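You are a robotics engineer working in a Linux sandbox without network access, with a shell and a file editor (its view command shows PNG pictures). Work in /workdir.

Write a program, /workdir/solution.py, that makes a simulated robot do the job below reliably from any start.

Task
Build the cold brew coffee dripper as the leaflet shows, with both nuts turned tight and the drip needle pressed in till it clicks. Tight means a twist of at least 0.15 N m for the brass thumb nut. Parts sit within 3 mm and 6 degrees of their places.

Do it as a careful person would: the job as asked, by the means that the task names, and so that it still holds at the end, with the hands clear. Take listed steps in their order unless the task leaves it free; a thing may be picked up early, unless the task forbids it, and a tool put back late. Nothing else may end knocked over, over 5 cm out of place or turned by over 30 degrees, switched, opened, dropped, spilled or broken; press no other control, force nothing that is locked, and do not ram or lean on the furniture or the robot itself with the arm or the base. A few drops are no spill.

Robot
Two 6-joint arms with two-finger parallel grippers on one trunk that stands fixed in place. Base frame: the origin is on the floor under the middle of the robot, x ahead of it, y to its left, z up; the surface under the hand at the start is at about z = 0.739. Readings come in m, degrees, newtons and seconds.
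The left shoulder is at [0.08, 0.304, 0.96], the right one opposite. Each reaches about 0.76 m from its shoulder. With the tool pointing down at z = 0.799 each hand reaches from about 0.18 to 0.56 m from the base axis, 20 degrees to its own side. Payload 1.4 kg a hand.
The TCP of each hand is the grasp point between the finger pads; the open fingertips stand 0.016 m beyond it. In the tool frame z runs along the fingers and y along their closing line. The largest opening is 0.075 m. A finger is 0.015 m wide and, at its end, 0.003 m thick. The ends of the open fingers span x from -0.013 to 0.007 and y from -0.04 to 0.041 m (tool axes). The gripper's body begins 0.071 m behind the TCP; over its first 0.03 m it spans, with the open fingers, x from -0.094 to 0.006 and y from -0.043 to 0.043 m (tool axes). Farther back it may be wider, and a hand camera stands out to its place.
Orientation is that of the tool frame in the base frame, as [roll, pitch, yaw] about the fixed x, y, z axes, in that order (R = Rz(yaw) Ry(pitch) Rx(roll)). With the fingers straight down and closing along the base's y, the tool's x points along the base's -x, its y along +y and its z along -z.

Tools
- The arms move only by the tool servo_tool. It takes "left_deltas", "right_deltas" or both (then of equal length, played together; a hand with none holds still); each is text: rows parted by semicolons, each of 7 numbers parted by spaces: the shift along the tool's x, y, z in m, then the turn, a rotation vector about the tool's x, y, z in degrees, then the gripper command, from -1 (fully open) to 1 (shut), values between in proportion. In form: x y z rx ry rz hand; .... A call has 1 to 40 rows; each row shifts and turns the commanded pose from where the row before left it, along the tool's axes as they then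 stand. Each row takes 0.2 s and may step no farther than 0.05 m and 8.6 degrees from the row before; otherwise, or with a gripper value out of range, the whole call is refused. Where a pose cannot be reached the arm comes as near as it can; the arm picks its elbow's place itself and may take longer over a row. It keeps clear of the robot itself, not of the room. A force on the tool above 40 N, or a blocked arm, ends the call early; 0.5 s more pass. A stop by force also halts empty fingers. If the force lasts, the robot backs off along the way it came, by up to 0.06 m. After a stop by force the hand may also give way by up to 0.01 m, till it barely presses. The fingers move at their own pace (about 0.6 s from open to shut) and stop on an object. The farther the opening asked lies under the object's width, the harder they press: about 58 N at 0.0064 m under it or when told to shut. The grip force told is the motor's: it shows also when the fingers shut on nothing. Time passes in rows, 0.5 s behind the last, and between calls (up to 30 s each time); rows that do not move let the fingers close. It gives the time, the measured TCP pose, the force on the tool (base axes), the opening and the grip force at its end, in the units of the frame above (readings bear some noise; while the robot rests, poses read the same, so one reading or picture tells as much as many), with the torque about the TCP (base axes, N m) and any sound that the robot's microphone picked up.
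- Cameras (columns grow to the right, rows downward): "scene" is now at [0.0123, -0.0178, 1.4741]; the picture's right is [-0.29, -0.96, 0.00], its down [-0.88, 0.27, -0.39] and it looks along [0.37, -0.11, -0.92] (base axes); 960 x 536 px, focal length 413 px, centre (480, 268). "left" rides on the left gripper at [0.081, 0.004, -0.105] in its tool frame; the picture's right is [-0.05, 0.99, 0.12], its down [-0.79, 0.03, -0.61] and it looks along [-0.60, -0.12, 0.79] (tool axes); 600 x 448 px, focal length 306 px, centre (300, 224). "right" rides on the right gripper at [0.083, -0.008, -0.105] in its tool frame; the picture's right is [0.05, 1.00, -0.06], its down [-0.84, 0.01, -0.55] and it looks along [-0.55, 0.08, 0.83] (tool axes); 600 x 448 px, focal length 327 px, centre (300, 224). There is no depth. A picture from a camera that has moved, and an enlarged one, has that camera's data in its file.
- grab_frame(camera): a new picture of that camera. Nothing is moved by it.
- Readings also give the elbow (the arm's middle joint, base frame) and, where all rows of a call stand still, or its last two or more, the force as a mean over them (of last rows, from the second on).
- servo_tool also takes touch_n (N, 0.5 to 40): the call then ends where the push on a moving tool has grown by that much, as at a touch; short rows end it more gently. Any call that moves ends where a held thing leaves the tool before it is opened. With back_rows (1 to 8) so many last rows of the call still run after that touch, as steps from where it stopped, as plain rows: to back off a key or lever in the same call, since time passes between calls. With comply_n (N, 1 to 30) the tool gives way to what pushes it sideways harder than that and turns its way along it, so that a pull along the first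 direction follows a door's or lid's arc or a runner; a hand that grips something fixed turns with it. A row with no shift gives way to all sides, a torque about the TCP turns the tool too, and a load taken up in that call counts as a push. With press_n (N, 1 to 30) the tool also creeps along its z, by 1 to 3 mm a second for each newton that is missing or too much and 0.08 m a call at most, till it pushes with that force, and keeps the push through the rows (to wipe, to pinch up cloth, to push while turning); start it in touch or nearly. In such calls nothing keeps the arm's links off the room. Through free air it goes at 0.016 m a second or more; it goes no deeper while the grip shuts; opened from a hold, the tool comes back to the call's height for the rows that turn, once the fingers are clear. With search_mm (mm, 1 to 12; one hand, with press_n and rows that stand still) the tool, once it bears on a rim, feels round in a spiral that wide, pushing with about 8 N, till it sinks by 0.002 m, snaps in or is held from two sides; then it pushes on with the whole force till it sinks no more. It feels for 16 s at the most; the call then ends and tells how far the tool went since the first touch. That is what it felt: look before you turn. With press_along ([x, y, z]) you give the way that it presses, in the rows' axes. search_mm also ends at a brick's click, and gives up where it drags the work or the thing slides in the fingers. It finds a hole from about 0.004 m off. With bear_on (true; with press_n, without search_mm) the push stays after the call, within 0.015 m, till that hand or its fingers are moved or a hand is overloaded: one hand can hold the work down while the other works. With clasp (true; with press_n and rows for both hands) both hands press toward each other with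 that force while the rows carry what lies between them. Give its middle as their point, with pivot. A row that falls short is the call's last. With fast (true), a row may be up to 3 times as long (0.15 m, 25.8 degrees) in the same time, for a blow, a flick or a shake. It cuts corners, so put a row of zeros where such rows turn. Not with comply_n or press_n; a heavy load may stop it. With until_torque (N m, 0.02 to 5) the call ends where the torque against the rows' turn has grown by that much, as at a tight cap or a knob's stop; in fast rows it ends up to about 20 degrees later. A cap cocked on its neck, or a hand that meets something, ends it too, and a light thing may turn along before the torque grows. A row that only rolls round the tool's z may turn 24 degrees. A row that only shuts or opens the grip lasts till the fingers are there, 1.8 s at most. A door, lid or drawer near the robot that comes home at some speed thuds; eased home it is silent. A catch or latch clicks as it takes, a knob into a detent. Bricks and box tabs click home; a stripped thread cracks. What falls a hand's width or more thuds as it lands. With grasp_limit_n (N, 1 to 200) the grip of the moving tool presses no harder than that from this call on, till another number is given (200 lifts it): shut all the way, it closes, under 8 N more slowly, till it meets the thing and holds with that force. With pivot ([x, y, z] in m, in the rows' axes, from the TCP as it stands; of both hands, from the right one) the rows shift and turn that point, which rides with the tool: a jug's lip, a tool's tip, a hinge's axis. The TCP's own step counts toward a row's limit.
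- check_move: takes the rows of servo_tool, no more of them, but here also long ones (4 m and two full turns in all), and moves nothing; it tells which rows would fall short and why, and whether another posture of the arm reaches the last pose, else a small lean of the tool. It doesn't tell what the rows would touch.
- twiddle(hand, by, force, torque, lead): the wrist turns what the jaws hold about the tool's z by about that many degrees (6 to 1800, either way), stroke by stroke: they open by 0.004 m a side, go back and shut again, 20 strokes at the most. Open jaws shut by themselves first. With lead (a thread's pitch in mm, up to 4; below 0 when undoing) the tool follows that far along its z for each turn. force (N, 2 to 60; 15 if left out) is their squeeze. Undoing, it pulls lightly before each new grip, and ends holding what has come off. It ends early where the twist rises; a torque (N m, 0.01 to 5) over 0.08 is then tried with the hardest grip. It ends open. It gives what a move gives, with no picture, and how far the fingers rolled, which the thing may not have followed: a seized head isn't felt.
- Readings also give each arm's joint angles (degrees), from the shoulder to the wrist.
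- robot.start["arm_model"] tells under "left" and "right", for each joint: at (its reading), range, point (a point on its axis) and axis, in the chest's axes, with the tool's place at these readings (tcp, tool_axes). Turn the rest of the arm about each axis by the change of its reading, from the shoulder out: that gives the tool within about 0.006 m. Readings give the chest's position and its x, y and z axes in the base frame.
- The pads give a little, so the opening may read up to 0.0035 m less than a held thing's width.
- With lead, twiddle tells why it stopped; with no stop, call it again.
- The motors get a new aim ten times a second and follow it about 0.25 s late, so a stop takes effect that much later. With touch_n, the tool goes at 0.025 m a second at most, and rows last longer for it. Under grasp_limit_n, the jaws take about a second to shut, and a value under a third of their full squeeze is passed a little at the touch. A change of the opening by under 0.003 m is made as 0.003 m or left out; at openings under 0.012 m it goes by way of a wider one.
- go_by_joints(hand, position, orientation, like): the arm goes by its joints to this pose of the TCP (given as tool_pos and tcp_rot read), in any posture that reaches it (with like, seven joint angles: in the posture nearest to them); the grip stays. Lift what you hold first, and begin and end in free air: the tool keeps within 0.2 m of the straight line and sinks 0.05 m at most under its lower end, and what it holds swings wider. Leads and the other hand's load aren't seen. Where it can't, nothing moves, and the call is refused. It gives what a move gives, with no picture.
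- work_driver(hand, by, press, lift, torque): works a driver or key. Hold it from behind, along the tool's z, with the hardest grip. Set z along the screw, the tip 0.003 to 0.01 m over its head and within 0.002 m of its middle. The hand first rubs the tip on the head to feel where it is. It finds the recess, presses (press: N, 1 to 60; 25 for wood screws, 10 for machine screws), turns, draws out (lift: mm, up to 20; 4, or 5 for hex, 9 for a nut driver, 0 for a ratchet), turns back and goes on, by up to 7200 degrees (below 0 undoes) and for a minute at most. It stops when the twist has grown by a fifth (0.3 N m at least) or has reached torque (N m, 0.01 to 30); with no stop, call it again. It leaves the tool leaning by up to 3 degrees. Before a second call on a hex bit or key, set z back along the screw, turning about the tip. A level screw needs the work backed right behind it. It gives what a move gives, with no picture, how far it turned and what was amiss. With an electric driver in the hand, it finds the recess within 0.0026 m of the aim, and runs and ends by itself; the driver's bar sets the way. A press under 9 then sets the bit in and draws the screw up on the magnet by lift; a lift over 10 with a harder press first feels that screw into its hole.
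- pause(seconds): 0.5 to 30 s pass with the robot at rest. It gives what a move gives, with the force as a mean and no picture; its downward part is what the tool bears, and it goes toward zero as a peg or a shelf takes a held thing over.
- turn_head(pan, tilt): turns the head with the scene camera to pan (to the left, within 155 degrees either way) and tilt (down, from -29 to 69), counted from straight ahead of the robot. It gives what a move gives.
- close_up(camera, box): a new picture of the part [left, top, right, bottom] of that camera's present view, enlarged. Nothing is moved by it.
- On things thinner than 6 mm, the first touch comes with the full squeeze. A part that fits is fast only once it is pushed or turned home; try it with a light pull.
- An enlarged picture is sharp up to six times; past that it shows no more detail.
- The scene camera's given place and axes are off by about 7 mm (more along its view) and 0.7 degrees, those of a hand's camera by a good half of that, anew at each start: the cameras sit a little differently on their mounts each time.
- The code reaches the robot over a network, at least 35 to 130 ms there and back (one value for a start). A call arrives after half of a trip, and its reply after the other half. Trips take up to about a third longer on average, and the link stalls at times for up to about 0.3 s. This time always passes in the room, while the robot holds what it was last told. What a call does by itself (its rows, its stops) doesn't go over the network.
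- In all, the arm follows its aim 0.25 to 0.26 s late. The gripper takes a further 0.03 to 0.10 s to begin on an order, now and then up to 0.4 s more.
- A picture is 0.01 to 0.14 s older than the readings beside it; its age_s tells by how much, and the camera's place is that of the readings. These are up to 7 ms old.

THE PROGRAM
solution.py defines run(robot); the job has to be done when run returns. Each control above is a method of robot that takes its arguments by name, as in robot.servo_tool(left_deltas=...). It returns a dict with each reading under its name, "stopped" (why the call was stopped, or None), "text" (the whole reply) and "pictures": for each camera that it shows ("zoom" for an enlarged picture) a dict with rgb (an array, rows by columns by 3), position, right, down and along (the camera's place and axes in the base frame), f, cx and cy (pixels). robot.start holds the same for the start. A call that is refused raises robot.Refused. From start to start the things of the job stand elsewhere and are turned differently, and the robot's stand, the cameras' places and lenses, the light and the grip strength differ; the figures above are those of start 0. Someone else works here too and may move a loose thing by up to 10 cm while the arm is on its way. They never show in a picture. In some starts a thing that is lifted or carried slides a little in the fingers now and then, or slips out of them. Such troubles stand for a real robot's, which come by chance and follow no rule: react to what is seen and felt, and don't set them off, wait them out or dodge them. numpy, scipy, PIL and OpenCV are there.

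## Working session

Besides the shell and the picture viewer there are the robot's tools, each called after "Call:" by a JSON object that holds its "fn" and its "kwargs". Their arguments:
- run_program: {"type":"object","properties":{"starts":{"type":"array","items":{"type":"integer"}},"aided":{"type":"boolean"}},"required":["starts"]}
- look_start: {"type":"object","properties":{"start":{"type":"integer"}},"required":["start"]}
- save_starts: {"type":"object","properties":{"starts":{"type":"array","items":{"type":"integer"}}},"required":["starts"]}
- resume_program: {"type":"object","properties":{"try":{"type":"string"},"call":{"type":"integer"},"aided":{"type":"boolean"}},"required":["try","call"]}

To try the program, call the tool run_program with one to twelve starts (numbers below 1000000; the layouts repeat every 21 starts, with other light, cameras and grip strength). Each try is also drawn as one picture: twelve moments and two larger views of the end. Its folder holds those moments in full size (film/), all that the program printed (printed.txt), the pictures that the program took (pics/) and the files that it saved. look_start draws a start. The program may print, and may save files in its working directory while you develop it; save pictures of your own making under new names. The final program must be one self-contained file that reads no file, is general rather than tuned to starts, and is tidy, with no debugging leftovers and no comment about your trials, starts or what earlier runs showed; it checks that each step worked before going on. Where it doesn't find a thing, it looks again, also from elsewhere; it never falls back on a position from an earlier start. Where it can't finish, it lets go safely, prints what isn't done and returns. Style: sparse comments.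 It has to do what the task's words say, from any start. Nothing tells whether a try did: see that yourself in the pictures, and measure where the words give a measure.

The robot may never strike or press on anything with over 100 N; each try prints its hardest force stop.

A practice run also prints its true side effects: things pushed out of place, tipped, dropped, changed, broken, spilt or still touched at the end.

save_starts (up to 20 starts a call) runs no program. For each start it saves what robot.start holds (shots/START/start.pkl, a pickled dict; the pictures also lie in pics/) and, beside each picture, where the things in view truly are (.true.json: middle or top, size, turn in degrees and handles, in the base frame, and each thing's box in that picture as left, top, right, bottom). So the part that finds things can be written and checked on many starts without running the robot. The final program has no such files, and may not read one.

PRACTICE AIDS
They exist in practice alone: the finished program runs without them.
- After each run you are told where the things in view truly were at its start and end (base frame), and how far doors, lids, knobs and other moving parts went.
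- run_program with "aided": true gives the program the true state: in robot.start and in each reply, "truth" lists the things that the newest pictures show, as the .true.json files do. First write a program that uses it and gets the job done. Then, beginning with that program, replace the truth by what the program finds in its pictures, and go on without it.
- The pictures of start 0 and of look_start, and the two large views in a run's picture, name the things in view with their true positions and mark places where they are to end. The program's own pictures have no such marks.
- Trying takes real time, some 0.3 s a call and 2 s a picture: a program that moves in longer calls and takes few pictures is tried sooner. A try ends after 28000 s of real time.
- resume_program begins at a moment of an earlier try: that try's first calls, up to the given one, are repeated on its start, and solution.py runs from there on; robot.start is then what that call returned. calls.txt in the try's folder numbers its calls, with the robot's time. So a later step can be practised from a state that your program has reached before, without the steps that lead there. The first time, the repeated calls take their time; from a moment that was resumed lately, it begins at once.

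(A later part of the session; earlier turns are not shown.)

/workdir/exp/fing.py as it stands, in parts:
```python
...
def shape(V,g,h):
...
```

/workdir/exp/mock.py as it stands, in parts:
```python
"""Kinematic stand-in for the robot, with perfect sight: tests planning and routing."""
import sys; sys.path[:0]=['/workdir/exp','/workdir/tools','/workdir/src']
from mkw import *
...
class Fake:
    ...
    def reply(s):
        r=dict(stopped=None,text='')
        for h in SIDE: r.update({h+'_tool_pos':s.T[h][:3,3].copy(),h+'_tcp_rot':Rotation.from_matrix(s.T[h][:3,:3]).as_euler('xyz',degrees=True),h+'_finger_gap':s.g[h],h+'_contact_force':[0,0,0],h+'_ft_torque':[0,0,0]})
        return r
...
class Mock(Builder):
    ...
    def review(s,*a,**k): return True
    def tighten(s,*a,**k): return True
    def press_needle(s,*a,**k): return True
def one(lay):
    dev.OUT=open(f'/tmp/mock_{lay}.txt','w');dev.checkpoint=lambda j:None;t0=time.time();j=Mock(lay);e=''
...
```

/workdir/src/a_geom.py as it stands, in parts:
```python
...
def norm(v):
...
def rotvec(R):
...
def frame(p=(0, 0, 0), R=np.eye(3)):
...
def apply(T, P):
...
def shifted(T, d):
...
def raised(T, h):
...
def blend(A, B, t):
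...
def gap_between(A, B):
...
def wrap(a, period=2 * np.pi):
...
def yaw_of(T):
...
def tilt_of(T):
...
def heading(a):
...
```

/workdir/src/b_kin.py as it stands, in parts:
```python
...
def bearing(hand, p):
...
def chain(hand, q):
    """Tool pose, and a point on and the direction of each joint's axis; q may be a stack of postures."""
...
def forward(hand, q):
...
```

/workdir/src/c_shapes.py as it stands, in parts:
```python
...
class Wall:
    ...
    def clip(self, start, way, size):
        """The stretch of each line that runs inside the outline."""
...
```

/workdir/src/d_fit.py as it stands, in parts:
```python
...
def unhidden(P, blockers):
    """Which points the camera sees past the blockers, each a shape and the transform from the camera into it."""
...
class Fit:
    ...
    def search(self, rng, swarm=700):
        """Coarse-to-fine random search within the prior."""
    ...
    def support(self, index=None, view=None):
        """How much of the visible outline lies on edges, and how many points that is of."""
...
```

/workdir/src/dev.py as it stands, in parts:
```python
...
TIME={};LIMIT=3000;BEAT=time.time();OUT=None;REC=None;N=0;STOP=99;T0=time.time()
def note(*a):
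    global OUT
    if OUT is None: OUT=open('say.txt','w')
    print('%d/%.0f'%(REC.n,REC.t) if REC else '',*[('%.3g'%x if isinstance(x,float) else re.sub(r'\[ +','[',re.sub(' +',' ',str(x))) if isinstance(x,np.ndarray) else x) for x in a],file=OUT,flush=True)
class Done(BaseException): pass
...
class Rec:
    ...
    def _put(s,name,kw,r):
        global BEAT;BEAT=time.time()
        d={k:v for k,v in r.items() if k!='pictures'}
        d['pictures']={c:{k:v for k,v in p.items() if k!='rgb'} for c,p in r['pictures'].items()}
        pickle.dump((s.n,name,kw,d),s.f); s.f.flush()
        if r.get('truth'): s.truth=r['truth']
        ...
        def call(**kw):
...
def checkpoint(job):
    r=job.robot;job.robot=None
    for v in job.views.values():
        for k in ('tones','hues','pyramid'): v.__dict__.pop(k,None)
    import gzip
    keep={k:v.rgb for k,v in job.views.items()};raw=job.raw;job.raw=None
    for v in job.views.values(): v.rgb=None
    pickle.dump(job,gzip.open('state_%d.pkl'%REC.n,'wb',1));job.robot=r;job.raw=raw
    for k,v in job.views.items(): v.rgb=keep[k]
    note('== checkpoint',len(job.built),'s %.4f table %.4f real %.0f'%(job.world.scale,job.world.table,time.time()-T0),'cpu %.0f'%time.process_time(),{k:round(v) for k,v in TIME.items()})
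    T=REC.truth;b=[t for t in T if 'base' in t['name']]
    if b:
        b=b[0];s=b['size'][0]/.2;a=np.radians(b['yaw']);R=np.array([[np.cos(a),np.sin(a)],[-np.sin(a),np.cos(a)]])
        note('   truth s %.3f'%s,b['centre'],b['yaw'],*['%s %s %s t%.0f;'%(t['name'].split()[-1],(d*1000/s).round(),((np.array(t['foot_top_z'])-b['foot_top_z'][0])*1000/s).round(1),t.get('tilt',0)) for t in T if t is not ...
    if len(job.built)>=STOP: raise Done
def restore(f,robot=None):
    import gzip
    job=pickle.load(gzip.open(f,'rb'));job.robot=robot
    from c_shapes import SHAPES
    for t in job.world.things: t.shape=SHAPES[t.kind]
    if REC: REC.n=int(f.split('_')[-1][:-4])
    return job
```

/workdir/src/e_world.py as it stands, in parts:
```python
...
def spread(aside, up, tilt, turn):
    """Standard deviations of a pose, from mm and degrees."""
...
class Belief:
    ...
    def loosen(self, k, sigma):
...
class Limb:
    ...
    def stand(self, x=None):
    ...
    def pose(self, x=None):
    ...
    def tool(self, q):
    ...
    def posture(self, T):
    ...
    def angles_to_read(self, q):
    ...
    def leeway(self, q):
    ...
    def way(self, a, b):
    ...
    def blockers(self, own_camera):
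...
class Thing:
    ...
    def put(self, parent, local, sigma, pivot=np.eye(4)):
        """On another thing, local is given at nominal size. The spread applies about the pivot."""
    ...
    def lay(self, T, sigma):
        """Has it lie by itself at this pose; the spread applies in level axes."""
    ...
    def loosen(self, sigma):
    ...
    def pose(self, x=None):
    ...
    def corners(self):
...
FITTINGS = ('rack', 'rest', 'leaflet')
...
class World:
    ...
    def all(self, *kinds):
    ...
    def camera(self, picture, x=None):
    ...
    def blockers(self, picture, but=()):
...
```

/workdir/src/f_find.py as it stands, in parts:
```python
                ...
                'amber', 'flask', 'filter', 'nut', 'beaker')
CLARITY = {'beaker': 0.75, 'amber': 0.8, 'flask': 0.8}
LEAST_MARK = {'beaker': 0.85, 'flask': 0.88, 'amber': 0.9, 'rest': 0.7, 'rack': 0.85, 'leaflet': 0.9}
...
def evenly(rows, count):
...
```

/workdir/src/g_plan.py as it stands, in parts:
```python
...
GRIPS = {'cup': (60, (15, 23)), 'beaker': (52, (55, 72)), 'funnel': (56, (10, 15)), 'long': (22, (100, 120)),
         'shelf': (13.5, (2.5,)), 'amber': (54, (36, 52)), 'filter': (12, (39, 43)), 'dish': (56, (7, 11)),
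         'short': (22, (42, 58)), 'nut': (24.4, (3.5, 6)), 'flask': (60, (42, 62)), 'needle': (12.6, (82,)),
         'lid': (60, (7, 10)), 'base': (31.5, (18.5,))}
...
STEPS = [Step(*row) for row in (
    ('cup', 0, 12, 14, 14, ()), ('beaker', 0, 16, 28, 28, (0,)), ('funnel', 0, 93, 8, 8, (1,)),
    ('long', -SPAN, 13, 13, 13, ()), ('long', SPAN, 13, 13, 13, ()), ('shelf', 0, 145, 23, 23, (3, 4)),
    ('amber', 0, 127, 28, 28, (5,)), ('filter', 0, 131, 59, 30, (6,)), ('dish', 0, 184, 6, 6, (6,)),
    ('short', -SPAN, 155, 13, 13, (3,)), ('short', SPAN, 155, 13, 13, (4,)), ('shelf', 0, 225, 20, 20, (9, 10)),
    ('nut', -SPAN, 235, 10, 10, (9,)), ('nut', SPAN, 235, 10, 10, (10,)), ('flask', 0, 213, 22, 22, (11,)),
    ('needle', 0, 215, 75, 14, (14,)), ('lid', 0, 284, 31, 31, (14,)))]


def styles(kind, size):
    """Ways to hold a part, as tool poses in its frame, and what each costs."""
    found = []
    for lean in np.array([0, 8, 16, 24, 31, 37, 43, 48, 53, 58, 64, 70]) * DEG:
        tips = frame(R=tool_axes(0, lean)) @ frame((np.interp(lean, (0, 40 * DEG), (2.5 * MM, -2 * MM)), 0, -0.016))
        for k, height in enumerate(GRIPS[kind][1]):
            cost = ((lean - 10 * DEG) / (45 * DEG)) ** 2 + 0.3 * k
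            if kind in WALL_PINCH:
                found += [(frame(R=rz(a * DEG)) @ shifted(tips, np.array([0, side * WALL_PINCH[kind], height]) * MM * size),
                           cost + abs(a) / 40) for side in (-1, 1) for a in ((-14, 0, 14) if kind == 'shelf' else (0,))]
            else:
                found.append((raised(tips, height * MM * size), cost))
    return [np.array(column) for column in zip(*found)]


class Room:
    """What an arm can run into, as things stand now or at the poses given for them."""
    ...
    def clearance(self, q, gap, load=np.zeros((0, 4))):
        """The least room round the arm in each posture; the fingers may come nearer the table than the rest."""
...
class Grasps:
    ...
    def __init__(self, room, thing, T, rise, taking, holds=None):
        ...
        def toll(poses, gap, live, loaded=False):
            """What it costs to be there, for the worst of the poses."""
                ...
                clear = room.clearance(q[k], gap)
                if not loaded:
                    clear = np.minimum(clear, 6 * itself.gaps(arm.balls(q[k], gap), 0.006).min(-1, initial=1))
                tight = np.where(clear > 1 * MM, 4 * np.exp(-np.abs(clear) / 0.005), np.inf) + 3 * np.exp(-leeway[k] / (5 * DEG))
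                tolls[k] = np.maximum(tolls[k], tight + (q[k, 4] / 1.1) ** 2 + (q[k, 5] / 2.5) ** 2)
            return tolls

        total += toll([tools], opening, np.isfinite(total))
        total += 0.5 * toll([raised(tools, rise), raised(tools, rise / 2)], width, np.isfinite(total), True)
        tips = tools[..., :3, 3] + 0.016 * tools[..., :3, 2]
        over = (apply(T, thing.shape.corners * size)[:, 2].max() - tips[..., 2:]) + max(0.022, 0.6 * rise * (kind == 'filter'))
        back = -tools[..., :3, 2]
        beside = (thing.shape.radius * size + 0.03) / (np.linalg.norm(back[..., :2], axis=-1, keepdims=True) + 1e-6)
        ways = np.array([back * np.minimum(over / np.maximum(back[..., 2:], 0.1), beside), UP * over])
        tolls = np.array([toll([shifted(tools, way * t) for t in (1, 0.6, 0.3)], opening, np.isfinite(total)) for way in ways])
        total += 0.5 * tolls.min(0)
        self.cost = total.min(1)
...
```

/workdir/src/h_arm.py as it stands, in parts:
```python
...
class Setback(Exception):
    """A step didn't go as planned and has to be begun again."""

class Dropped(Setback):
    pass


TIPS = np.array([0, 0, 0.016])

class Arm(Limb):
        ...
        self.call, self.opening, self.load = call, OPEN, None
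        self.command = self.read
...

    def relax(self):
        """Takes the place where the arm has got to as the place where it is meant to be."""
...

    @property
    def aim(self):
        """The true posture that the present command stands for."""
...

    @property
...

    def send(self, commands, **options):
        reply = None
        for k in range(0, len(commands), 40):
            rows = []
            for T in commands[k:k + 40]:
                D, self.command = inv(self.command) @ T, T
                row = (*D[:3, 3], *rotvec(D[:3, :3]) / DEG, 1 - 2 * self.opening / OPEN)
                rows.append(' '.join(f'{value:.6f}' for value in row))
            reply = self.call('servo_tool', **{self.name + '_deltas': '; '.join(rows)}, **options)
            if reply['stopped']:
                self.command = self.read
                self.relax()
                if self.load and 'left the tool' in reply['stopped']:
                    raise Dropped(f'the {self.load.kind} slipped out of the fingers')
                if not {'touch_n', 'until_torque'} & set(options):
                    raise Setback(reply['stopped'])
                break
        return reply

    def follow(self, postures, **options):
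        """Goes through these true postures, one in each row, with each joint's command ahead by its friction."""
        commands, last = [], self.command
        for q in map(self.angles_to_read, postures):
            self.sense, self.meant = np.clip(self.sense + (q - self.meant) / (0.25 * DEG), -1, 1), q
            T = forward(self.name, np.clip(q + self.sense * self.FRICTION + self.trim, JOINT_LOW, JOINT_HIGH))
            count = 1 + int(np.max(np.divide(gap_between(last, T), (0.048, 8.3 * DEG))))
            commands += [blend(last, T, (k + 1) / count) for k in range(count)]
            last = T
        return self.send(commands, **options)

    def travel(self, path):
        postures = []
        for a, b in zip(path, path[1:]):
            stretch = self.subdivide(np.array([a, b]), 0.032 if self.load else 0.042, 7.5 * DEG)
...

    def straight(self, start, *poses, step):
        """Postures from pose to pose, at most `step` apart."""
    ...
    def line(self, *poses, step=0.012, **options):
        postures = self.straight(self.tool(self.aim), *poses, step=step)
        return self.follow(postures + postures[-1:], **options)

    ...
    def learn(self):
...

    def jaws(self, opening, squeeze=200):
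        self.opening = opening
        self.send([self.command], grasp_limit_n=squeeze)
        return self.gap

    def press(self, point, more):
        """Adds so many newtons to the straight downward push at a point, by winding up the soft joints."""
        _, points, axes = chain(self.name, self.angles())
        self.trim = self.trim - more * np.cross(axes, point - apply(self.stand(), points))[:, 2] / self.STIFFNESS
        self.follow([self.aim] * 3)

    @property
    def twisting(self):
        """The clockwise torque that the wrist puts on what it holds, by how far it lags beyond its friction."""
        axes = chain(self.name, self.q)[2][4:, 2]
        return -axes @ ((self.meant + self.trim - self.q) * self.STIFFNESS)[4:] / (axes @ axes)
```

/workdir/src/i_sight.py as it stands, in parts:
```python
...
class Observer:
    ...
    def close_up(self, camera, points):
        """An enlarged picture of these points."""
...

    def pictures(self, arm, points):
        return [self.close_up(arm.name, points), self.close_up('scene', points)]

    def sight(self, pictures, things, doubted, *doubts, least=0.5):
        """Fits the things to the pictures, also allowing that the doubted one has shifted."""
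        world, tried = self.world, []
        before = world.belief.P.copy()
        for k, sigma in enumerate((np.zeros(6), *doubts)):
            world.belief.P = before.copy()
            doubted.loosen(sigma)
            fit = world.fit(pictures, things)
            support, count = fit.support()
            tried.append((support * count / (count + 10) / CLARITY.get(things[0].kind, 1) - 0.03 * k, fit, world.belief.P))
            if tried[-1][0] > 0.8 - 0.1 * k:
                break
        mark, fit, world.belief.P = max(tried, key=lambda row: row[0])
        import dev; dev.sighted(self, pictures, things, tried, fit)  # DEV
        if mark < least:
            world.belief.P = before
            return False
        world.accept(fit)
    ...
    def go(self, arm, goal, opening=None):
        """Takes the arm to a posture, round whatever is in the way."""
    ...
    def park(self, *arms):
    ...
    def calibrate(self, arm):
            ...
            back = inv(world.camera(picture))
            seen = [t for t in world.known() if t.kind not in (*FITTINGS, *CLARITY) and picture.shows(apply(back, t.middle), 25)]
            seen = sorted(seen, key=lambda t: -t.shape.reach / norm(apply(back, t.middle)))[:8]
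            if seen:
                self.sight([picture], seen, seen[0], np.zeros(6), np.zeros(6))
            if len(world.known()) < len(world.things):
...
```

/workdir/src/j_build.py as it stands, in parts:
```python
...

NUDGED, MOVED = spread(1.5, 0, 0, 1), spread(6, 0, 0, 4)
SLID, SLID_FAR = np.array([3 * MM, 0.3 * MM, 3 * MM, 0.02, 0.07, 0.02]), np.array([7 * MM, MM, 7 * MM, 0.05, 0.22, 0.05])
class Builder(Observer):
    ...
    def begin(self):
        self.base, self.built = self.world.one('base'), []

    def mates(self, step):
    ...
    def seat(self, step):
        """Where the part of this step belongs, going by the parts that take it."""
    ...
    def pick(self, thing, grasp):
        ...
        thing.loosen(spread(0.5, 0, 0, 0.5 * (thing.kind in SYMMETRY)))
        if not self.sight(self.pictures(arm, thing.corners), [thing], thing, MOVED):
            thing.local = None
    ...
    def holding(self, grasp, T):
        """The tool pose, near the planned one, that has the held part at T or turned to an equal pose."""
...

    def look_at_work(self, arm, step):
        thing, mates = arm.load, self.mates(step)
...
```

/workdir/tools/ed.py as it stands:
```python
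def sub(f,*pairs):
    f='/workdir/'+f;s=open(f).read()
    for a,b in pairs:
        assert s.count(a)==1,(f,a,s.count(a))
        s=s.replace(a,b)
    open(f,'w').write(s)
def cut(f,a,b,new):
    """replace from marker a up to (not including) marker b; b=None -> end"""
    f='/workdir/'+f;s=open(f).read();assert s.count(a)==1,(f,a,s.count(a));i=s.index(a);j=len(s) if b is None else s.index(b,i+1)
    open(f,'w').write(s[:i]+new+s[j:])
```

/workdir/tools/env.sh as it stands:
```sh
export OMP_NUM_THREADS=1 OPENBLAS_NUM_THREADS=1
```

View /workdir/runs/023_start2/film.png

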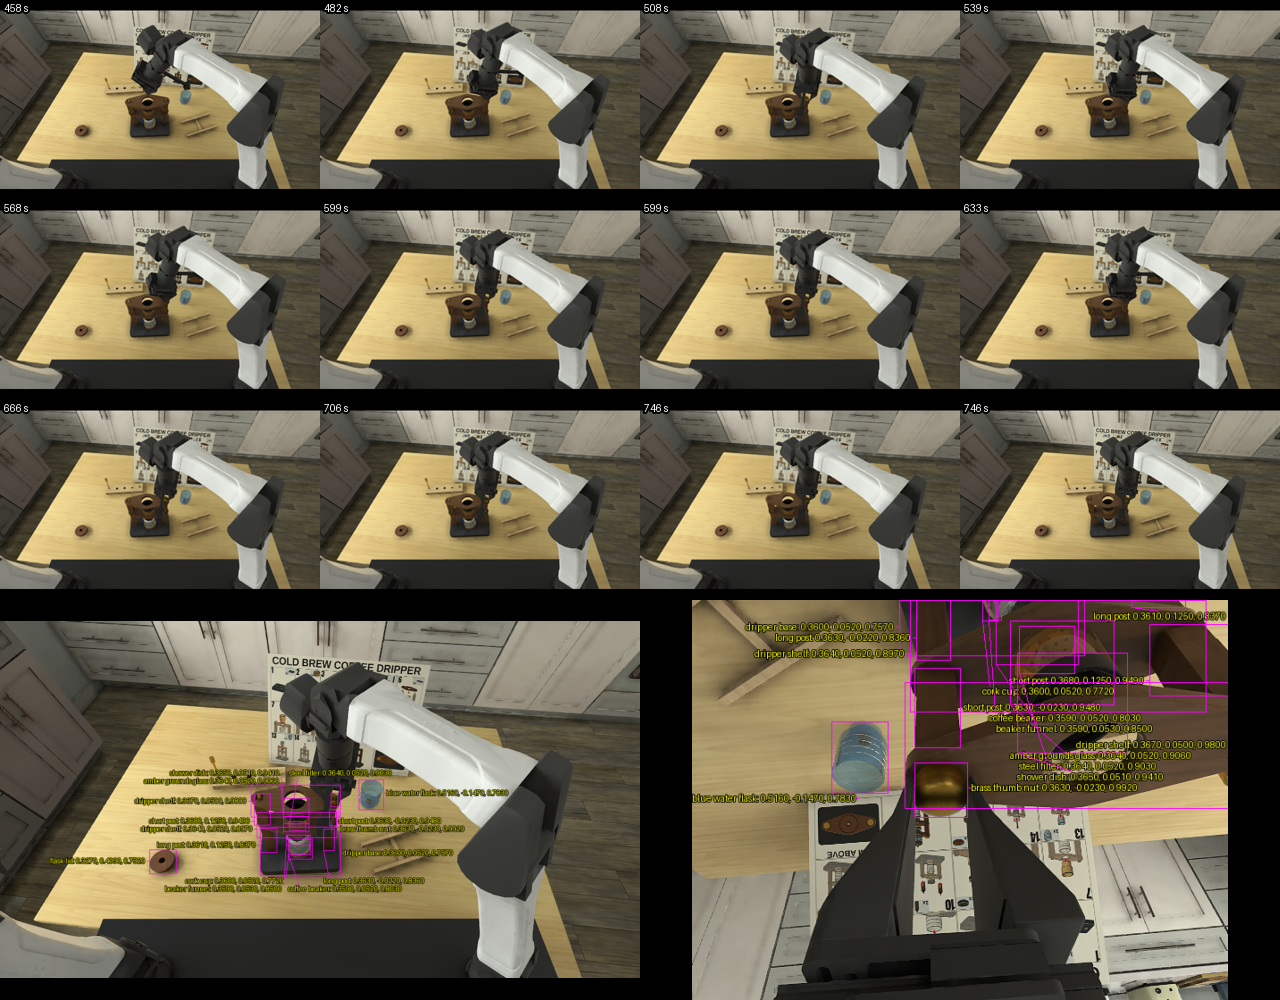

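```bash
cd /workdir && grep -v ' find ' runs/020_start0/say.txt | awk -F/ '($1>=88 && $1<=128) || ($1>=326 && $1<=359)' | cut -c1-140; grep truth runs/020_start0/say.txt | tail -1;  grep truth runs/020_start2/say.txt | tail -1; python - <<'E'
import re,collections,numpy as np
D=collections.defaultdict(list)
for d in '02':
    for l in open(f'/workdir/runs/020_start{d}/say.txt'):
        m=re.search(r'sight#\d+ (\S+) (\d\.\d+)',l)
        if m: D[m[1].split(',')[0]+('+' if ',' in m[1] else '')].append(float(m[2]))
for k,v in sorted(D.items()): print(k,len(v),np.percentile(v,[0,25,50,100]).round(2))
E
```

```text
88/129    settle [1.22 -1.08 -0.4 ] 0.38 [0.2 -0.22 0.44 0.13 -0.15 -0.04]
89/131  gap 51 51.7 [-0.32 -1.08 0.9 ]
93/137     sight#32 beaker,cup,base 0.95 0.68/536 0.75/620 z2 10 d [-2.15 -0.47 -0.99]
93/137     sight#33 funnel 0.58 0.55 0.52 0.60/304 0.00/0 z2 4 d [-0.19 0.34 0.56]
97/140     sight#34 beaker,cup,base 0.98 0.71/508 0.78/421 z2 4 d [0.06 -0.82 -0.39]
97/140     sight#35 funnel 0.56 0.54 0.53 0.58/302 0.00/0 z2 8 d [0.2 -0.09 -0.2 ]
97/140   lined up [-2.01 -1.12 9.42] 0.632
100/143     sight#36 beaker,cup,base 0.97 0.69/515 0.78/442 z2 10 d [-1.11 -0.49 -1.33]
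100/143     sight#37 funnel 0.53 0.53 0.50 0.55/301 0.00/0 z2 5 d [0.1 -0.04 -0.1 ]
100/143   lined up [1.53 0.12 13.06] 0.443
103/145     sight#38 beaker,cup,base 0.97 0.69/543 0.79/447 z2 2 d [0.39 -0.23 0.1 ]
103/145     sight#39 funnel 0.52 0.53 0.52 0.58/301 0.00/0 z2 4 d [0.27 -0.47 -0.48]
103/145   lined up [0.13 -0.56 11.29] 0.0979
104/148   entered [-0.43 -1.03 2.06] [-0.7 0.2 3.3]
105/150   down [6. 3.38 0.95] [-4.6 -2.1 13.7]
107/150     sight#40 beaker,cup,base 0.71 0.68 0.65 0.40/425 0.68/398 z2 4 d [-0.97 -0.58 -0.81]
107/150     sight#41 funnel 0.26 0.58 0.54 0.63/287 0.00/0 z2 3 d [-1.37 -1.07 0.67]
107/150   home [5.68 2.95 2.6 ]
110/153     sight#42 beaker,cup,base 0.95 0.69/440 0.76/374 z2 3 d [-0.34 -0.17 -0.57]
110/153     sight#43 funnel 0.56 0.55 0.53 0.58/287 0.00/0 z2 6 d [0.13 0.25 -0.29]
110/153   lined up [-0.83 -1.24 11.28] 0.377
113/155     sight#44 beaker,cup,base 0.93 0.69/460 0.73/377 z2 7 d [0.45 -0.66 -0.02]
113/155     sight#45 funnel 0.57 0.54 0.52 0.59/287 0.00/0 z2 2 d [0.02 0.13 -0.04]
113/155   lined up [-1.98 -0.12 11.57] 0.655
116/158     sight#46 beaker,cup,base 0.93 0.68/438 0.74/364 z2 7 d [-0.83 0.44 -0.37]
116/158     sight#47 funnel 0.58 0.56 0.53 0.60/287 0.00/0 z2 2 d [0. 0.03 -0.07]
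116/158   lined up [1.25 0.85 12.43] 0.182
119/160     sight#48 beaker,cup,base 0.93 0.68/454 0.74/377 z2 3 d [-0.15 -0.24 -0.37]
119/160     sight#49 funnel 0.57 0.56 0.52 0.59/286 0.00/0 z2 4 d [0.06 -0.02 -0.07]
119/160   lined up [0.32 -0.13 11.59] 0.252
120/163   entered [0.67 0.57 0.84] [-0.5 0.2 4.2]
121/164   down [7.42 5.66 1.07] [-2.7 -2.5 11.2]
123/164     sight#50 beaker,cup,base 0.72 0.69 0.66 0.41/341 0.71/307 z2 1 d [-0.24 0.38 0.02]
123/164     sight#51 funnel 0.23 0.59 0.56 0.65/257 0.00/0 z2 4 d [-3.04 -2.32 0.47]
123/164   home [4.4 2.7 1.56]
128/168     sight#52 beaker 0.85 0.64/333 0.68/130 z2 5 d [-0.02 -0.26 -0.08]
128/168     sight#53 funnel 0.70 0.68 0.69/317 0.90/52 z2 5 d [0.21 0.13 0.3 ]
128/168   seated [0.27 0.13 0.28] 0.176
128/168 == checkpoint 3 s 0.9230 table 0.7411 real 292 [0.9 -0.09 1.58 1.64 -3.72 0.32] [-0.14 -0.84 2.31 -2.42 0.72 3.02]
128/168    truth s 0.935 [0.34, -0.094, 0.751] 158 cup [0. 0.] [11.8 43.9] t0; beaker [-1. -0.] [ 16.  100.5] t0; funnel [-1. -1.] [ 93.  11
128/168 plan long 1.45 left lean 31 spot False
326/439  gap 19.6 20.4 [0.54 0.13 0.6 ]
330/446     sight#134 long,short,dish,filter 0.70 0.68 0.64 0.73/192 0.00/0 z2 13 d [-1.96 1.01 -2.47]
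330/446     sight#135 short 0.66 0.62 0.60 0.70/170 0.00/0 z2 4 d [1.75 -1.02 0.09]
334/450     sight#136 long,short,dish,filter 0.72 0.68 0.66 0.81/77 0.00/0 z2 1 d [0.36 0.44 0.17]
334/450     sight#137 short 0.68 0.66 0.63 0.73/158 0.00/0 z2 1 d [0.06 0.04 -0.06]
334/450   lined up [-1.07 1.98 12.83] 0.66
337/453     sight#138 long,short,dish,filter 0.70 0.68 0.63 0.76/100 0.00/0 z2 6 d [-0.48 0.03 -0.65]
337/453     sight#139 short 0.68 0.68 0.64 0.75/196 0.00/0 z2 1 d [-0.18 0.35 0.81]
337/453   lined up [-0.28 0.77 17.55] 1.49
340/455     sight#140 long,short,dish,filter 0.68 0.65 0.62 0.76/80 0.00/0 z2 2 d [-0.56 -0.27 -0.15]
340/455     sight#141 short 0.68 0.66 0.63 0.72/192 0.00/0 z2 2 d [-0.01 0.04 -0.11]
340/455   lined up [-0.32 0.47 15.29] 0.365
341/458   entered [8.67 -5.75 14.02] [-0.3 0.2 8.7]
344/460     sight#142 long,short,dish,filter 0.66 0.67 0.62 0.75/111 0.86/10 z2 4 d [-1.63 0.81 -1.06]
344/460     sight#143 short 0.72 0.67 0.63 0.76/191 0.00/0 z2 1 d [0.04 -0.05 -0.1 ]
344/460   lined up [2.27 -1.29 17.69] 0.43
347/463     sight#144 long,short,dish,filter 0.73 0.70 0.83/72 0.84/4 z2 2 d [0.24 -0.36 0.82]
347/463     sight#145 short 0.73 0.70 0.67 0.77/191 0.00/0 z2 0 d [-0.04 0.02 -0.02]
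347/463   lined up [0.94 1.35 14.5 ] 0.388
350/466     sight#146 long,short,dish,filter 0.71 0.67 0.65 0.78/96 0.00/0 z2 5 d [-0.34 0.61 -1.13]
350/466     sight#147 short 0.70 0.67 0.63 0.74/191 0.00/0 z2 1 d [0.02 0.03 -0. ]
350/466   lined up [0.15 -0.64 17.44] 0.42
351/468   entered [-0.5 1.06 5.27] [-0.7 0.3 2.4]
352/470   down [6.76 -2.46 1.12] [-0.7 -0.1 10. ]
354/470     sight#148 long,short,dish,filter 0.39 0.53 0.56 0.84/29 0.00/0 z2 1 d [-0.51 -3.27 -0.41]
354/470     sight#149 short 0.67 0.64 0.61 0.71/185 0.00/0 z2 0 d [-0.01 -0.01 0.01]
354/470   home [7.33 1.01 1.6 ]
359/475     sight#150 long 0.56 0.66 0.00/0 0.82/55 z2 6 d [-1.69 4.72 -0. ]
359/475     sight#151 short 0.69 0.67 0.72/210 0.00/0 z2 5 d [-0.59 -0.16 0.2 ]
359/475   seated [-0.13 0. 0.03] 0.0602
359/475 == checkpoint 11 s 0.9263 table 0.7408 real 905 [1.24 0.16 0.96 1.74 -3.57 -0. ] [-0.13 -0.61 1.44 -1.92 0.8 3.25]
359/475    truth s 0.935 [0.34, -0.094, 0.751] 158 post [71.  0.] [ 12.8 167.9] t0; post [-72.  -0.] [155.1 244.9] t0; post [-73.   1.] [ 12
359/475 plan shelf 1.06 right lean 16 spot False
388/517    truth s 0.935 [0.34, -0.094, 0.751] 158 post [71.  0.] [ 12.8 167.9] t0; post [-72.  -0.] [155.1 244.9] t0; post [-73.   1.] [ 12.8 167.9] t0; post [72. -1.] [155.1 244.9] t0; shelf [0. 0.] [224.6 234.2] t0; shelf [-1. -0.] [144.4 155.1] t0; cup [0. 0.] [11.8 43.9] t0; beaker [-1. -0.] [ 16.  100.5] t0; funnel [-1. -1.] [ 93.  115.5] t0; glass [0. 0.] [126.2 189.3] t0; filter [-0.  1.] [130.5 180.7] t0; dish [-0.  1.] [184.  202.1] t0;
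331/458    truth s 1.020 [0.36, 0.052, 0.757] -87 post [-72.   1.] [ 12.7 167.6] t0; post [73.  0.] [154.9 245.1] t0; post [73.  0.] [ 12.7 167.6] t0; post [-72.   1.] [154.9 245.1] t0; shelf [ 1. -0.] [224.5 235.3] t0; shelf [0. 1.] [145.1 154.9] t0; cup [0. 0.] [11.8 44.1] t0; beaker [-0. -1.] [ 15.7 101. ] t0; funnel [-1. -1.] [ 92.2 115.7] t0; glass [0. 1.] [126.5 190.2] t0; filter [0. 1.] [130.4 180.4] t0; dish [1. 2.] [184.3 202. ] t0;
amber 15 [0.5  0.67 0.69 0.8 ]
amber+ 14 [0.71 0.76 0.78 0.85]
base 13 [0.71 0.74 0.76 0.86]
base+ 28 [0.71 0.76 0.77 0.86]
beaker 15 [0.6  0.77 0.79 0.87]
beaker+ 13 [0.71 0.9  0.93 0.98]
cup 13 [0.73 0.76 0.78 0.87]
cup+ 9 [0.73 0.75 0.75 0.78]
dish 10 [0.6  0.66 0.67 0.72]
filter 12 [0.57 0.69 0.74 0.78]
funnel 17 [0.23 0.56 0.58 0.72]
long 30 [0.   0.76 0.78 0.82]
long+ 29 [0.35 0.68 0.73 0.84]
shelf 25 [0.68 0.74 0.76 0.79]
shelf+ 9 [0.25 0.68 0.69 0.82]
short 27 [0.66 0.7  0.77 0.85]
short+ 9 [0.71 0.73 0.75 0.8 ]
```

```bash
cd /workdir && . tools/env.sh
python - <<'E'
import sys; sys.path.insert(0,'/workdir/tools')
from ed import *
cut('src/h_arm.py',"    def send(self","    def travel(self",'''    def send(self, commands, **options):
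        """Each command is a pose or a new opening of the fingers."""
        for k in range(0, len(commands), 40):
            rows = []
            for T in commands[k:k + 40]:
                if np.isscalar(T):
                    self.opening, T = T, self.command
                D, self.command = inv(self.command) @ T, T
                row = (*D[:3, 3], *rotvec(D[:3, :3]) / DEG, 1 - 2 * self.opening / OPEN)
                rows.append(' '.join(f'{value:.6f}' for value in row))
            stopped = self.call('servo_tool', **{self.name + '_deltas': '; '.join(rows)}, **options)['stopped']
            if stopped:
                self.command = self.read
                self.relax()
                raise Setback(f'the {self.name} arm was stopped: {stopped}')

    def follow(self, postures, **options):
        """Goes through these true postures, one in each row, with each joint's command ahead by its friction."""
        commands, last = [], self.command
        stride = np.array([0.048, 8.3 * DEG]) * (3 if options.get('fast') else 1)
        for q in postures:
            if np.isscalar(q):
                commands.append(q)
                continue
            q = self.angles_to_read(q)
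            self.sense, self.meant = np.clip(self.sense + (q - self.meant) / (0.25 * DEG), -1, 1), q
            T = forward(self.name, np.clip(q + self.sense * self.FRICTION + self.trim, JOINT_LOW, JOINT_HIGH))
            count = 1 + int(np.max(gap_between(last, T) / stride))
            commands += [blend(last, T, (k + 1) / count) for k in range(count)]
            last = T
        self.send(commands, **options)

''')
cut('src/h_arm.py',"    def jaws(self","    @property\n    def twisting",'''    def jaws(self, opening, squeeze=200):
        self.send([opening], grasp_limit_n=squeeze)
        return self.gap

    def let_go(self, opening):
        self.load = None
        self.relax()
        self.follow([self.aim, self.aim, opening])

    def wind_up(self, q, point):
        """How far the soft joints' commands must lead for each newton of straight downward push at a point."""
        _, points, axes = chain(self.name, q)
        return -np.cross(axes, point - apply(self.stand(), points))[..., 2] / self.STIFFNESS

    def press(self, point, more):
        start, lead = self.meant + self.sense * self.FRICTION + self.trim, more * self.wind_up(self.aim, point)
        if more > 0:
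            lead[3:] += np.clip(self.meant - self.q, -DEG, DEG)[3:]
        self.trim = self.trim + lead
        shares = np.r_[np.linspace(0, 1, 2 + int(abs(more) / 1.5))[1:], 1, 1]
        self.send(list(forward(self.name, np.clip(start + np.outer(shares, lead), JOINT_LOW, JOINT_HIGH))))

''')
sub('src/h_arm.py',('''class Dropped(Setback):
    pass


''',''),("        return self.follow(postures + postures[-1:], **options)","        self.follow(postures + postures[-1:], **options)"))
cut('src/i_sight.py',"    def pictures(self","        mark, fit, world.belief.P = max",'''    def pictures(self, arm, points):
        """Close-ups from the arm's camera and, unless the points are hidden from it, from the scene camera."""
        scene = self.views['scene']
        seen = unhidden(apply(inv(self.world.camera(scene)), evenly(points, 60)), self.world.blockers(scene, self.world.things))
        return [self.close_up(camera, points) for camera in (arm.name, 'scene')[:1 + (seen.mean() > 0.1)]]

    def sight(self, pictures, things, *doubts, least=0.55):
        """Fits the things to the pictures; each doubt tells how far some things may have shifted."""
        world, tried = self.world, []
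        before = world.belief.P.copy()
        for k, doubt in enumerate(({}, *doubts)):
            world.belief.P = before.copy()
            for thing, sigma in doubt.items():
                thing.loosen(sigma)
            fit = world.fit(pictures, things)
            expected = 8 + sum(len(t.support) * CLARITY.get(things[t.index].kind, 1) for t in fit.traces)
            tried.append((np.prod(fit.support()) / expected - 0.03 * k, fit, world.belief.P))
            if tried[-1][0] > 0.74 - 0.08 * k and fit.x @ fit.x < 12 + 20 * k:
                break
''')
sub('src/i_sight.py',("self.sight([picture], seen, seen[0], np.zeros(6), np.zeros(6))","self.sight([picture], seen, {}, {})"),
 ("(*FITTINGS, *CLARITY)","(*FITTINGS, *GLASS)"))
sub('src/f_find.py',("CLARITY = {'beaker': 0.75, 'amber': 0.8, 'flask': 0.8}","GLASS = ('beaker', 'amber', 'flask')\nCLARITY = {'beaker': 0.75, 'amber': 0.72, 'flask': 0.75, 'funnel': 0.8, 'dish': 0.88, 'nut': 0.72}"))
sub('src/g_plan.py',("('nut', -SPAN, 235, 10, 10, (9,)), ('nut', SPAN, 235, 10, 10, (10,))","('nut', -SPAN, 241, 4, 4, (9,)), ('nut', SPAN, 241, 4, 4, (10,))"),
 ("'nut': (24.4, (3.5, 6))","'nut': (24.4, (4, 6))"),
 ("""        total += 0.5 * toll([raised(tools, rise), raised""","""        if kind == 'needle' and not taking:
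            q = arm.posture(tools)
            lead = HARDEST_PUSH * arm.wind_up(q, T[:3, 3])
            total += np.abs(lead).max(-1) / (10 * DEG) + np.maximum(0, 1 - arm.leeway(q + lead) / (2 * DEG))
        total += 0.5 * toll([raised(tools, rise), raised"""),
 ("""

def styles(kind""","""
NUT_TRAVEL, PITCH = 6, 1
HARDEST_PUSH = 32


def styles(kind"""))
sub('src/g_plan.py',("(14,)))]\n\nNUT","(14,)))]\nNUT"))
sub('src/dev.py',("print('%d/%.0f'%(REC.n,REC.t) if","print('%d/%.0f/%.0f'%(REC.n,REC.t,time.time()-T0) if"),
 ("d={k:v for k,v in r.items() if k!='pictures'}","d={k:v for k,v in r.items() if k!='pictures'};d['real']=time.time()-T0;d['took']=dict(TIME)"))
cut('src/j_build.py',"    def look_at_work(self",None,'''    def look_at_tower(self, pictures, mates):
        others = [t for t in [self.base] + self.built if t.kind not in (*GLASS, 'filter', 'nut') and t not in mates]
        others = sorted(others, key=lambda t: -t.corners[:, 2].max() - 0.03 * (t.kind == 'shelf'))[:4]
        swayed = [t for t in mates + others if t is not self.base]
        return self.sight(pictures, mates + others, {self.base: NUDGED} | dict.fromkeys(swayed, SWAYED / 3),
                          {self.base: MOVED} | dict.fromkeys(swayed, SWAYED))

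    def look_at_work(self, arm, step):
        thing, entry = arm.load, raised(self.seat(step), step.snug * MM)
        pictures = self.pictures(arm, np.vstack([thing.corners, apply(entry, 1.2 * thing.shape.corners * (1, 1, -0.2)),
                                                 apply(entry, SHAPES['lid'].corners * (1.6, 1.6, -1.6))]))
        if not self.look_at_tower(pictures, self.mates(step)):
            raise Setback("the dripper isn't where it was")
        if not self.sight(pictures, [thing], {thing: SLID}, {thing: SLID_FAR}, least=0.45):
            raise Setback(f'the {thing.kind} has shifted in the fingers')

    def offset(self, thing, step):
        """How far the part is from its seat, in mm at nominal size."""
        return (thing.position - self.seat(step)[:3, 3]) / MM / self.world.scale

    def insert(self, grasp, step):
        """Lines the held part up over its seat and lowers it till it is home."""
        arm, thing, size = grasp.arm, grasp.arm.load, MM * self.world.scale
        offset = partial(self.offset, thing, step)

        def over(height, aside=0):
            return shifted(self.holding(grasp, raised(self.seat(step), height * size)), aside)

        def line_up(aside):
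            for k in range(4):
                arm.stroke(over(step.snug + 4.5, aside))
                self.look_at_work(arm, step)
                note('  lined up', offset(), gap_between(over(0), arm.pose())[1] / DEG)  # DEV
                if max(norm(offset()[:2] - aside[:2] / MM), gap_between(over(0), arm.pose())[1] / (0.7 * DEG)) < 1 + k / 4:
                    return
                arm.learn()

        def lower(aside):
            for height in (*np.arange(step.snug - 3.5, 1, -7), -1.5):
                arm.line(over(height, aside), step=0.002)
                note('  down', height, offset(), arm.force)  # DEV
                if offset()[2] > height + 2.8 or norm(offset()[:2] - aside[:2] / MM) > 3.5:
                    break
            return offset()[2] < min(step.snug - 2, 6)

        self.look_at_work(arm, step)
        arm.line(over(max(offset()[2], step.entry + 8)))
        for attempt in range(6):
            aside = 1.3 * MM * (attempt > 1) * heading(2.4 * attempt)
            line_up(aside)
            if lower(aside) and self.push_home(arm, step):
                return
        raise Setback(f"the {thing.kind} doesn't go into its place")

    def push_home(self, arm, step):
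        """Pushes ever harder till the needle clicks, or gently till another part is down."""
        thing, point, force = arm.load, self.seat(step)[:3, 3], 0

        def home():
            return 'click' in self.heard if step.kind == 'needle' else self.offset(thing, step)[2] < 2.5

        if home():
            return True
        arm.relax()
        while force < (HARDEST_PUSH if step.kind == 'needle' else 4 if step.kind == 'shelf' else 12) and not home():
            force += 4
            arm.press(point, 4)
            note('  pressed', force, self.offset(thing, step), arm.force, arm.trim / DEG)  # DEV
        done = home()
        arm.press(point, -force)
        return done

    def release(self, grasp, T, seated):
        """Lets go of the held part, which then stands at T, and draws the hand back."""
        arm, thing = grasp.arm, grasp.arm.load
        T = frame(T[:3, 3], rz(yaw_of(thing.pose())))
        if seated:
            local = inv(self.base.pose()) @ T
            thing.put(self.base, frame(local[:3, 3] / self.world.scale, local[:3, :3]), spread(0.4, 0.4, 0.2, 1))
        else:
            thing.lay(T, spread(2, 0, 0, 1))
        arm.let_go(grasp.opening)
        arm.line(shifted(arm.tool(arm.aim), (grasp.clear - grasp.tool)[:3, 3]))

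    def set_down(self, grasp, spot):
        arm, thing = grasp.arm, grasp.arm.load
        self.sight(self.pictures(arm, thing.corners), [thing], {thing: SLID}, {thing: SLID_FAR})
        arm.line(self.holding(grasp, raised(spot, 0.008)), self.holding(grasp, raised(spot, -0.001)), step=0.004)
        self.release(grasp, spot, False)

    def inspect(self, arm, thing, step):
        """Whether a part that has been let go is seen about where it belongs."""
        self.base.loosen(spread(0.3, 0, 0, 0.2))
        pictures = self.pictures(arm, np.vstack([t.corners for t in [thing] + self.mates(step)]))
        self.look_at_tower(pictures, self.mates(step))
        seen = self.sight(pictures, [thing], {thing: spread(1.5, 2.5, 2, 2)}, {thing: spread(3, 7, 6, 4)}, least=0.45)
        note('  seated', seen, self.offset(thing, step), tilt_of(thing.pose()) / DEG)  # DEV
        return seen

    def swing(self, arm, nut, hold, T):
        """The widest stretch of turns about the upright through which the arm can hold the nut at T in this way."""
        angles = bearing(arm.name, T[:3, 3]) + np.arange(-120, 121, 4) * DEG
        tools = frame(T[:3, 3]) @ frame(R=rz(angles)) @ hold
        room, free = Room(self.world, arm, [nut], alone=True), True
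        for rise in (0, 20 * MM):
            q = arm.posture(raised(tools, rise))
            free &= (arm.leeway(q) > 2.5 * DEG) & (room.clearance(q, 2 * nut.shape.radius + 0.012) > 1 * MM + rise / 4)
        runs = np.split(angles, np.flatnonzero(~free))
        return max(runs, key=len)[1:][::-1]

    def screw_down(self, nut, step):
        """Runs the nut down its stud with a grip that slips at the end, tightens it and sets the tower straight."""
        size, shelf = MM * self.world.scale, self.built[11]
        bottom, opening = raised(self.seat(step), -NUT_TRAVEL * size), GRIPS['nut'][0] * size + 0.01
        ways = [(arm, hold, self.swing(arm, nut, hold, bottom)) for arm in self.arms for hold in styles('nut', size / MM)[0][1::2]]
        arm, hold, angles = max(ways, key=lambda way: len(way[2]) * (0.5 - way[1][2, 2]))
        if len(angles) < 8:
            raise Setback('no hand can turn the nut')
        sweep, bias = angles[0] - angles[-1], np.zeros(3)
        fast = step.x > 0  # DEV
        angles = np.linspace(angles[0], angles[-1], 2 + int(sweep / ((15 if fast else 7.6) * DEG)))
        note('screw', arm.name, 'lean', np.arccos(-hold[2, 2]) / DEG, 'sweep', sweep / DEG)  # DEV

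        def at(angle):
            sunk = np.clip(self.offset(nut, step)[2] - 2.5, -NUT_TRAVEL, 0)
            return frame(self.seat(step)[:3, 3] + UP * sunk * size + bias) @ frame(R=rz(angle)) @ hold

        def look():
            nut.loosen(spread(0.2, 0.5, 0.2, 0))
            if not self.inspect(arm, nut, step) or norm(self.offset(nut, step)[:2]) > 3:
                raise Setback("the nut isn't on its stud")

        self.park(*set(self.arms) - {arm})
        self.go(arm, arm.posture(raised(at(angles[0]), 0.016)), opening)
        look()
        arm.line(at(angles[0]), step=0.005)
        for stroke in range(int(10 * 2 * np.pi / sweep)):
            bias += 0.5 * (apply(at(angles[0]), TIPS) - bias - apply(arm.pose(), TIPS))
            arm.follow([0, *arm.posture(at(angles[1:]))], grasp_limit_n=10, fast=fast)
            note('  stroke', stroke, arm.twisting, arm.torque, bias / MM, (apply(arm.pose(), TIPS) - apply(at(angles[-1]), TIPS) + bias) / MM)  # DEV
            if arm.twisting > 0.13:
                arm.send([arm.command] * 3)
                note('   again', arm.twisting, arm.torque)  # DEV
            stuck = arm.twisting > 0.13
            if stuck:
                arm.let_go(opening)
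            else:
                nut.local = raised(nut.local, -PITCH * MM * sweep / (2 * np.pi))
            arm.follow([opening, *arm.posture(at(angles[-2::-1]))], fast=fast)
            if stuck or stroke % 8 == 7:
                look()
                import dev; dev.truth(self)  # DEV
            if stuck:
                break
        arm.jaws(0, 25)
        for angle in angles[0] - np.arange(2, 30, 2) * DEG:
            arm.line(at(angle))
            note('  tighten', arm.twisting, arm.torque, yaw_of(arm.read) / DEG)  # DEV
            if arm.twisting > 0.3:
                break
        for _ in range(4):
            arm.relax()
            arm.follow([arm.aim] * 2)
            self.sight(self.pictures(arm, shelf.corners), [shelf], {shelf: SWAYED}, {shelf: 2 * SWAYED})
            skew = wrap(yaw_of(shelf.pose()) - yaw_of(self.base.pose()), np.pi)
            import dev; note('  skew', skew / DEG); dev.truth(self)  # DEV
            if abs(skew) < 0.7 * DEG:
                break
            arm.line(at(yaw_of(arm.pose() @ inv(hold)) - skew))
            note('  back', arm.twisting, arm.torque)  # DEV
        arm.let_go(opening)
        arm.line(raised(arm.tool(arm.aim), 0.018))
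        look()
        self.tight.append(nut)

    def fit_part(self, step):
        things = [t for t in self.world.all(step.kind) if t not in self.built and t.local is not None]
        plan = self.plan(things, step)
        if not plan:
            raise Setback(f'the {step.kind} is out of reach')
        thing, taking, leaving, spot = plan
        arm = taking.arm
        self.pick(thing, taking)
        self.go(arm, arm.posture(raised(leaving.tool, leaving.rise)))
        if spot is not None:
            return self.set_down(leaving, spot)
        self.heard = ''
        self.insert(leaving, step)
        self.release(leaving, self.seat(step), True)
        self.inspect(arm, thing, step)
        self.built.append(thing)

    def build(self):
        while len(self.built) < len(STEPS):
            import dev; dev.checkpoint(self)  # DEV
            if self.built and self.built[-1].kind == 'nut' and self.built[-1] not in self.tight:
                self.screw_down(self.built[-1], STEPS[len(self.built) - 1])
            else:
                self.fit_part(STEPS[len(self.built)])
        self.park(*self.arms)
''')
sub('src/j_build.py',("NUDGED, MOVED = spread(1.5, 0, 0, 1), spread(6, 0, 0, 4)","NUDGED, MOVED, SWAYED = spread(1.5, 0, 0, 1), spread(6, 0, 0, 4), spread(3, 0.5, 1, 2)"),
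 ("self.base, self.built = self.world.one('base'), []","self.base, self.built, self.tight = self.world.one('base'), [], []"),
 ("[thing], thing, MOVED):","[thing], {thing: MOVED}):"))
cut('src/dev.py',"    T=REC.truth;b=","def restore",'''    truth(job)
    if len(job.built)>=STOP: raise Done
def truth(job):
    T=REC.truth if REC else [];b=[t for t in T if 'base' in t['name']]
    if b:
        b=b[0];s=b['size'][0]/.2;a=np.radians(b['yaw']);R=np.array([[np.cos(a),np.sin(a)],[-np.sin(a),np.cos(a)]])
        note('   truth s %.3f'%s,b['centre'],b['yaw'],*['%s %s %s t%.0f%s;'%(t['name'].split()[-1],(d*1000/s).round(),((np.array(t['foot_top_z'])-b['foot_top_z'][0])*1000/s).round(1),t.get('tilt',0),' y%.0f'%((t['yaw']-b['yaw']+45)%90-45) if 'post' in t['name'] or 'shelf' in t['name'] else '') for t in T if t is not b and np.all(np.abs(d:=R@(np.array(t['centre'])-b['centre'])[:2])<(.1,.06))])
''')
sub('exp/mock.py',("    def tighten(s,*a,**k): return True\n    def press_needle(s,*a,**k): return True\n",""),("r=dict(stopped=None,text='')","r=dict(stopped=None,text='click' if max(abs(a.trim[1]) for a in s.w.arms.values())>.015 else '')"))
E
timeout 500 python exp/mock.py 0 2; grep -E 'screw|plan|pressed' /tmp/mock_2.txt | tail -12; cat > solution.py <<'E'
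import sys; sys.path.insert(0,'/workdir/src')
from j_build import *
import dev, traceback
def run(robot):
  dev.LIMIT=2400
  try:
    job=dev.restore('/workdir/runs/020_start2/state_331.pkl',dev.Rec(robot));job.tight=[]
    job.build();job.close_up('scene',job.built[-1].corners);dev.truth(job)
  except Exception: note(traceback.format_exc())
E
```

```text
0 built 14 sim 736 calls 294 cpu 13 line 68, in follow
    self.send(commands, **options)
    ~~~~~~~~~^^^^^^^^^^^^^^^^^^^^^
  File "/workdir/src/h_arm.py", line 48, in send
    stopped = self.call('servo_tool', **{self.name + '_deltas': '; '.join(rows)}, **options)['stopped']
              ~~~~~~~~~^^^^^^^^^^^^^^^^^^^^^^^^^^^^^^^^^^^^^^^^^^^^^^^^^^^^^^^^^^^^^^^^^^^^^
  File "/workdir/src/i_sight.py", line 18, in call
    reply = getattr(self.robot, tool)(**arguments)
  File "/workdir/exp/mock.py", line 18, in servo_tool
    v=np.array(row.split(),float);assert norm(v[:3])<=.05 and norm(v[3:6])<=8.6 and abs(v[6])<=1
                                         ^^^^^^^^^^^^^^^^^^^^^^^^^^^^^^^^^^^^^^^^^^^^^^^^^^^^^^^
AssertionError

2 built 14 sim 746 calls 298 cpu 13 line 68, in follow
    self.send(commands, **options)
    ~~~~~~~~~^^^^^^^^^^^^^^^^^^^^^
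  File "/workdir/src/h_arm.py", line 48, in send
    stopped = self.call('servo_tool', **{self.name + '_deltas': '; '.join(rows)}, **options)['stopped']
              ~~~~~~~~~^^^^^^^^^^^^^^^^^^^^^^^^^^^^^^^^^^^^^^^^^^^^^^^^^^^^^^^^^^^^^^^^^^^^^
  File "/workdir/src/i_sight.py", line 18, in call
    reply = getattr(self.robot, tool)(**arguments)
  File "/workdir/exp/mock.py", line 18, in servo_tool
    v=np.array(row.split(),float);assert norm(v[:3])<=.05 and norm(v[3:6])<=8.6 and abs(v[6])<=1
                                         ^^^^^^^^^^^^^^^^^^^^^^^^^^^^^^^^^^^^^^^^^^^^^^^^^^^^^^^
AssertionError

 plan long 1.21 left lean 24 spot False
 plan shelf 0.648 right lean 16 spot False
 plan amber 1.63 left lean 24 spot False
 plan filter 2.64 left lean 16 spot False
 plan dish 2.41 left lean 24 spot False
 plan short 2.23 left lean 31 spot False
 plan short 1.49 left lean 31 spot False
 plan shelf 1.17 right lean 24 spot False
 plan nut 1.64 right lean 24 spot False
 screw right lean 37 sweep 144
 plan nut 2.75 right lean 37 spot False
 screw left lean 24 sweep 152
```

```bash
cd /workdir && . tools/env.sh && sed -i "s/norm(v\[3:6\])<=8.6 and/norm(v[3:6])<=8.6*(3 if kw.get('fast') else 1) and/" exp/mock.py && timeout 500 python exp/mock.py 0 2; grep -E 'screw|plan|pressed' /tmp/mock_2.txt | tail -12
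```

```text
0 built 17 sim 1010 calls 400 cpu 20 
2 built 17 sim 1030 calls 419 cpu 17 
 plan nut 1.64 right lean 24 spot False
 screw right lean 37 sweep 144
 plan nut 2.75 right lean 37 spot False
 screw left lean 24 sweep 152
 plan flask 0.78 right lean 31 spot False
 plan needle 3.33 left lean 37 spot False
   pressed 4 [-11.85 8.94 -7.99] [0. 0. 0.] [0. 0.21 0.21 2.71 -0. 0.01]
   pressed 8 [-19.94 15.64 -13.31] [0. 0. 0.] [0. 0.42 0.42 4.43 -0. 0.01]
   pressed 12 [-28.13 22.43 -18.19] [0. 0. 0.] [0. 0.63 0.63 6.15 -0. 0.01]
   pressed 16 [-36.42 29.29 -22.63] [0. 0. 0.] [0. 0.85 0.84 7.86 -0. 0.01]
   pressed 20 [-44.78 36.22 -26.62] [0. 0. 0.] [0. 1.06 1.05 9.58 -0. 0.01]
 plan lid 2.88 left lean 31 spot False
```

```bash
cd /workdir && . tools/env.sh && python - <<'E'
import sys; sys.path.insert(0,'/workdir/tools')
from ed import *
sub('src/j_build.py',("""arm.trim / DEG)  # DEV
        done""","""arm.trim / DEG)  # DEV
            if norm(self.offset(thing, step)[:2]) > 8:
                break
        done"""))
sub('exp/mock.py',(">.015 else",">.002 else"))
E
python -c "import solution"
```

```text
(no output)
```

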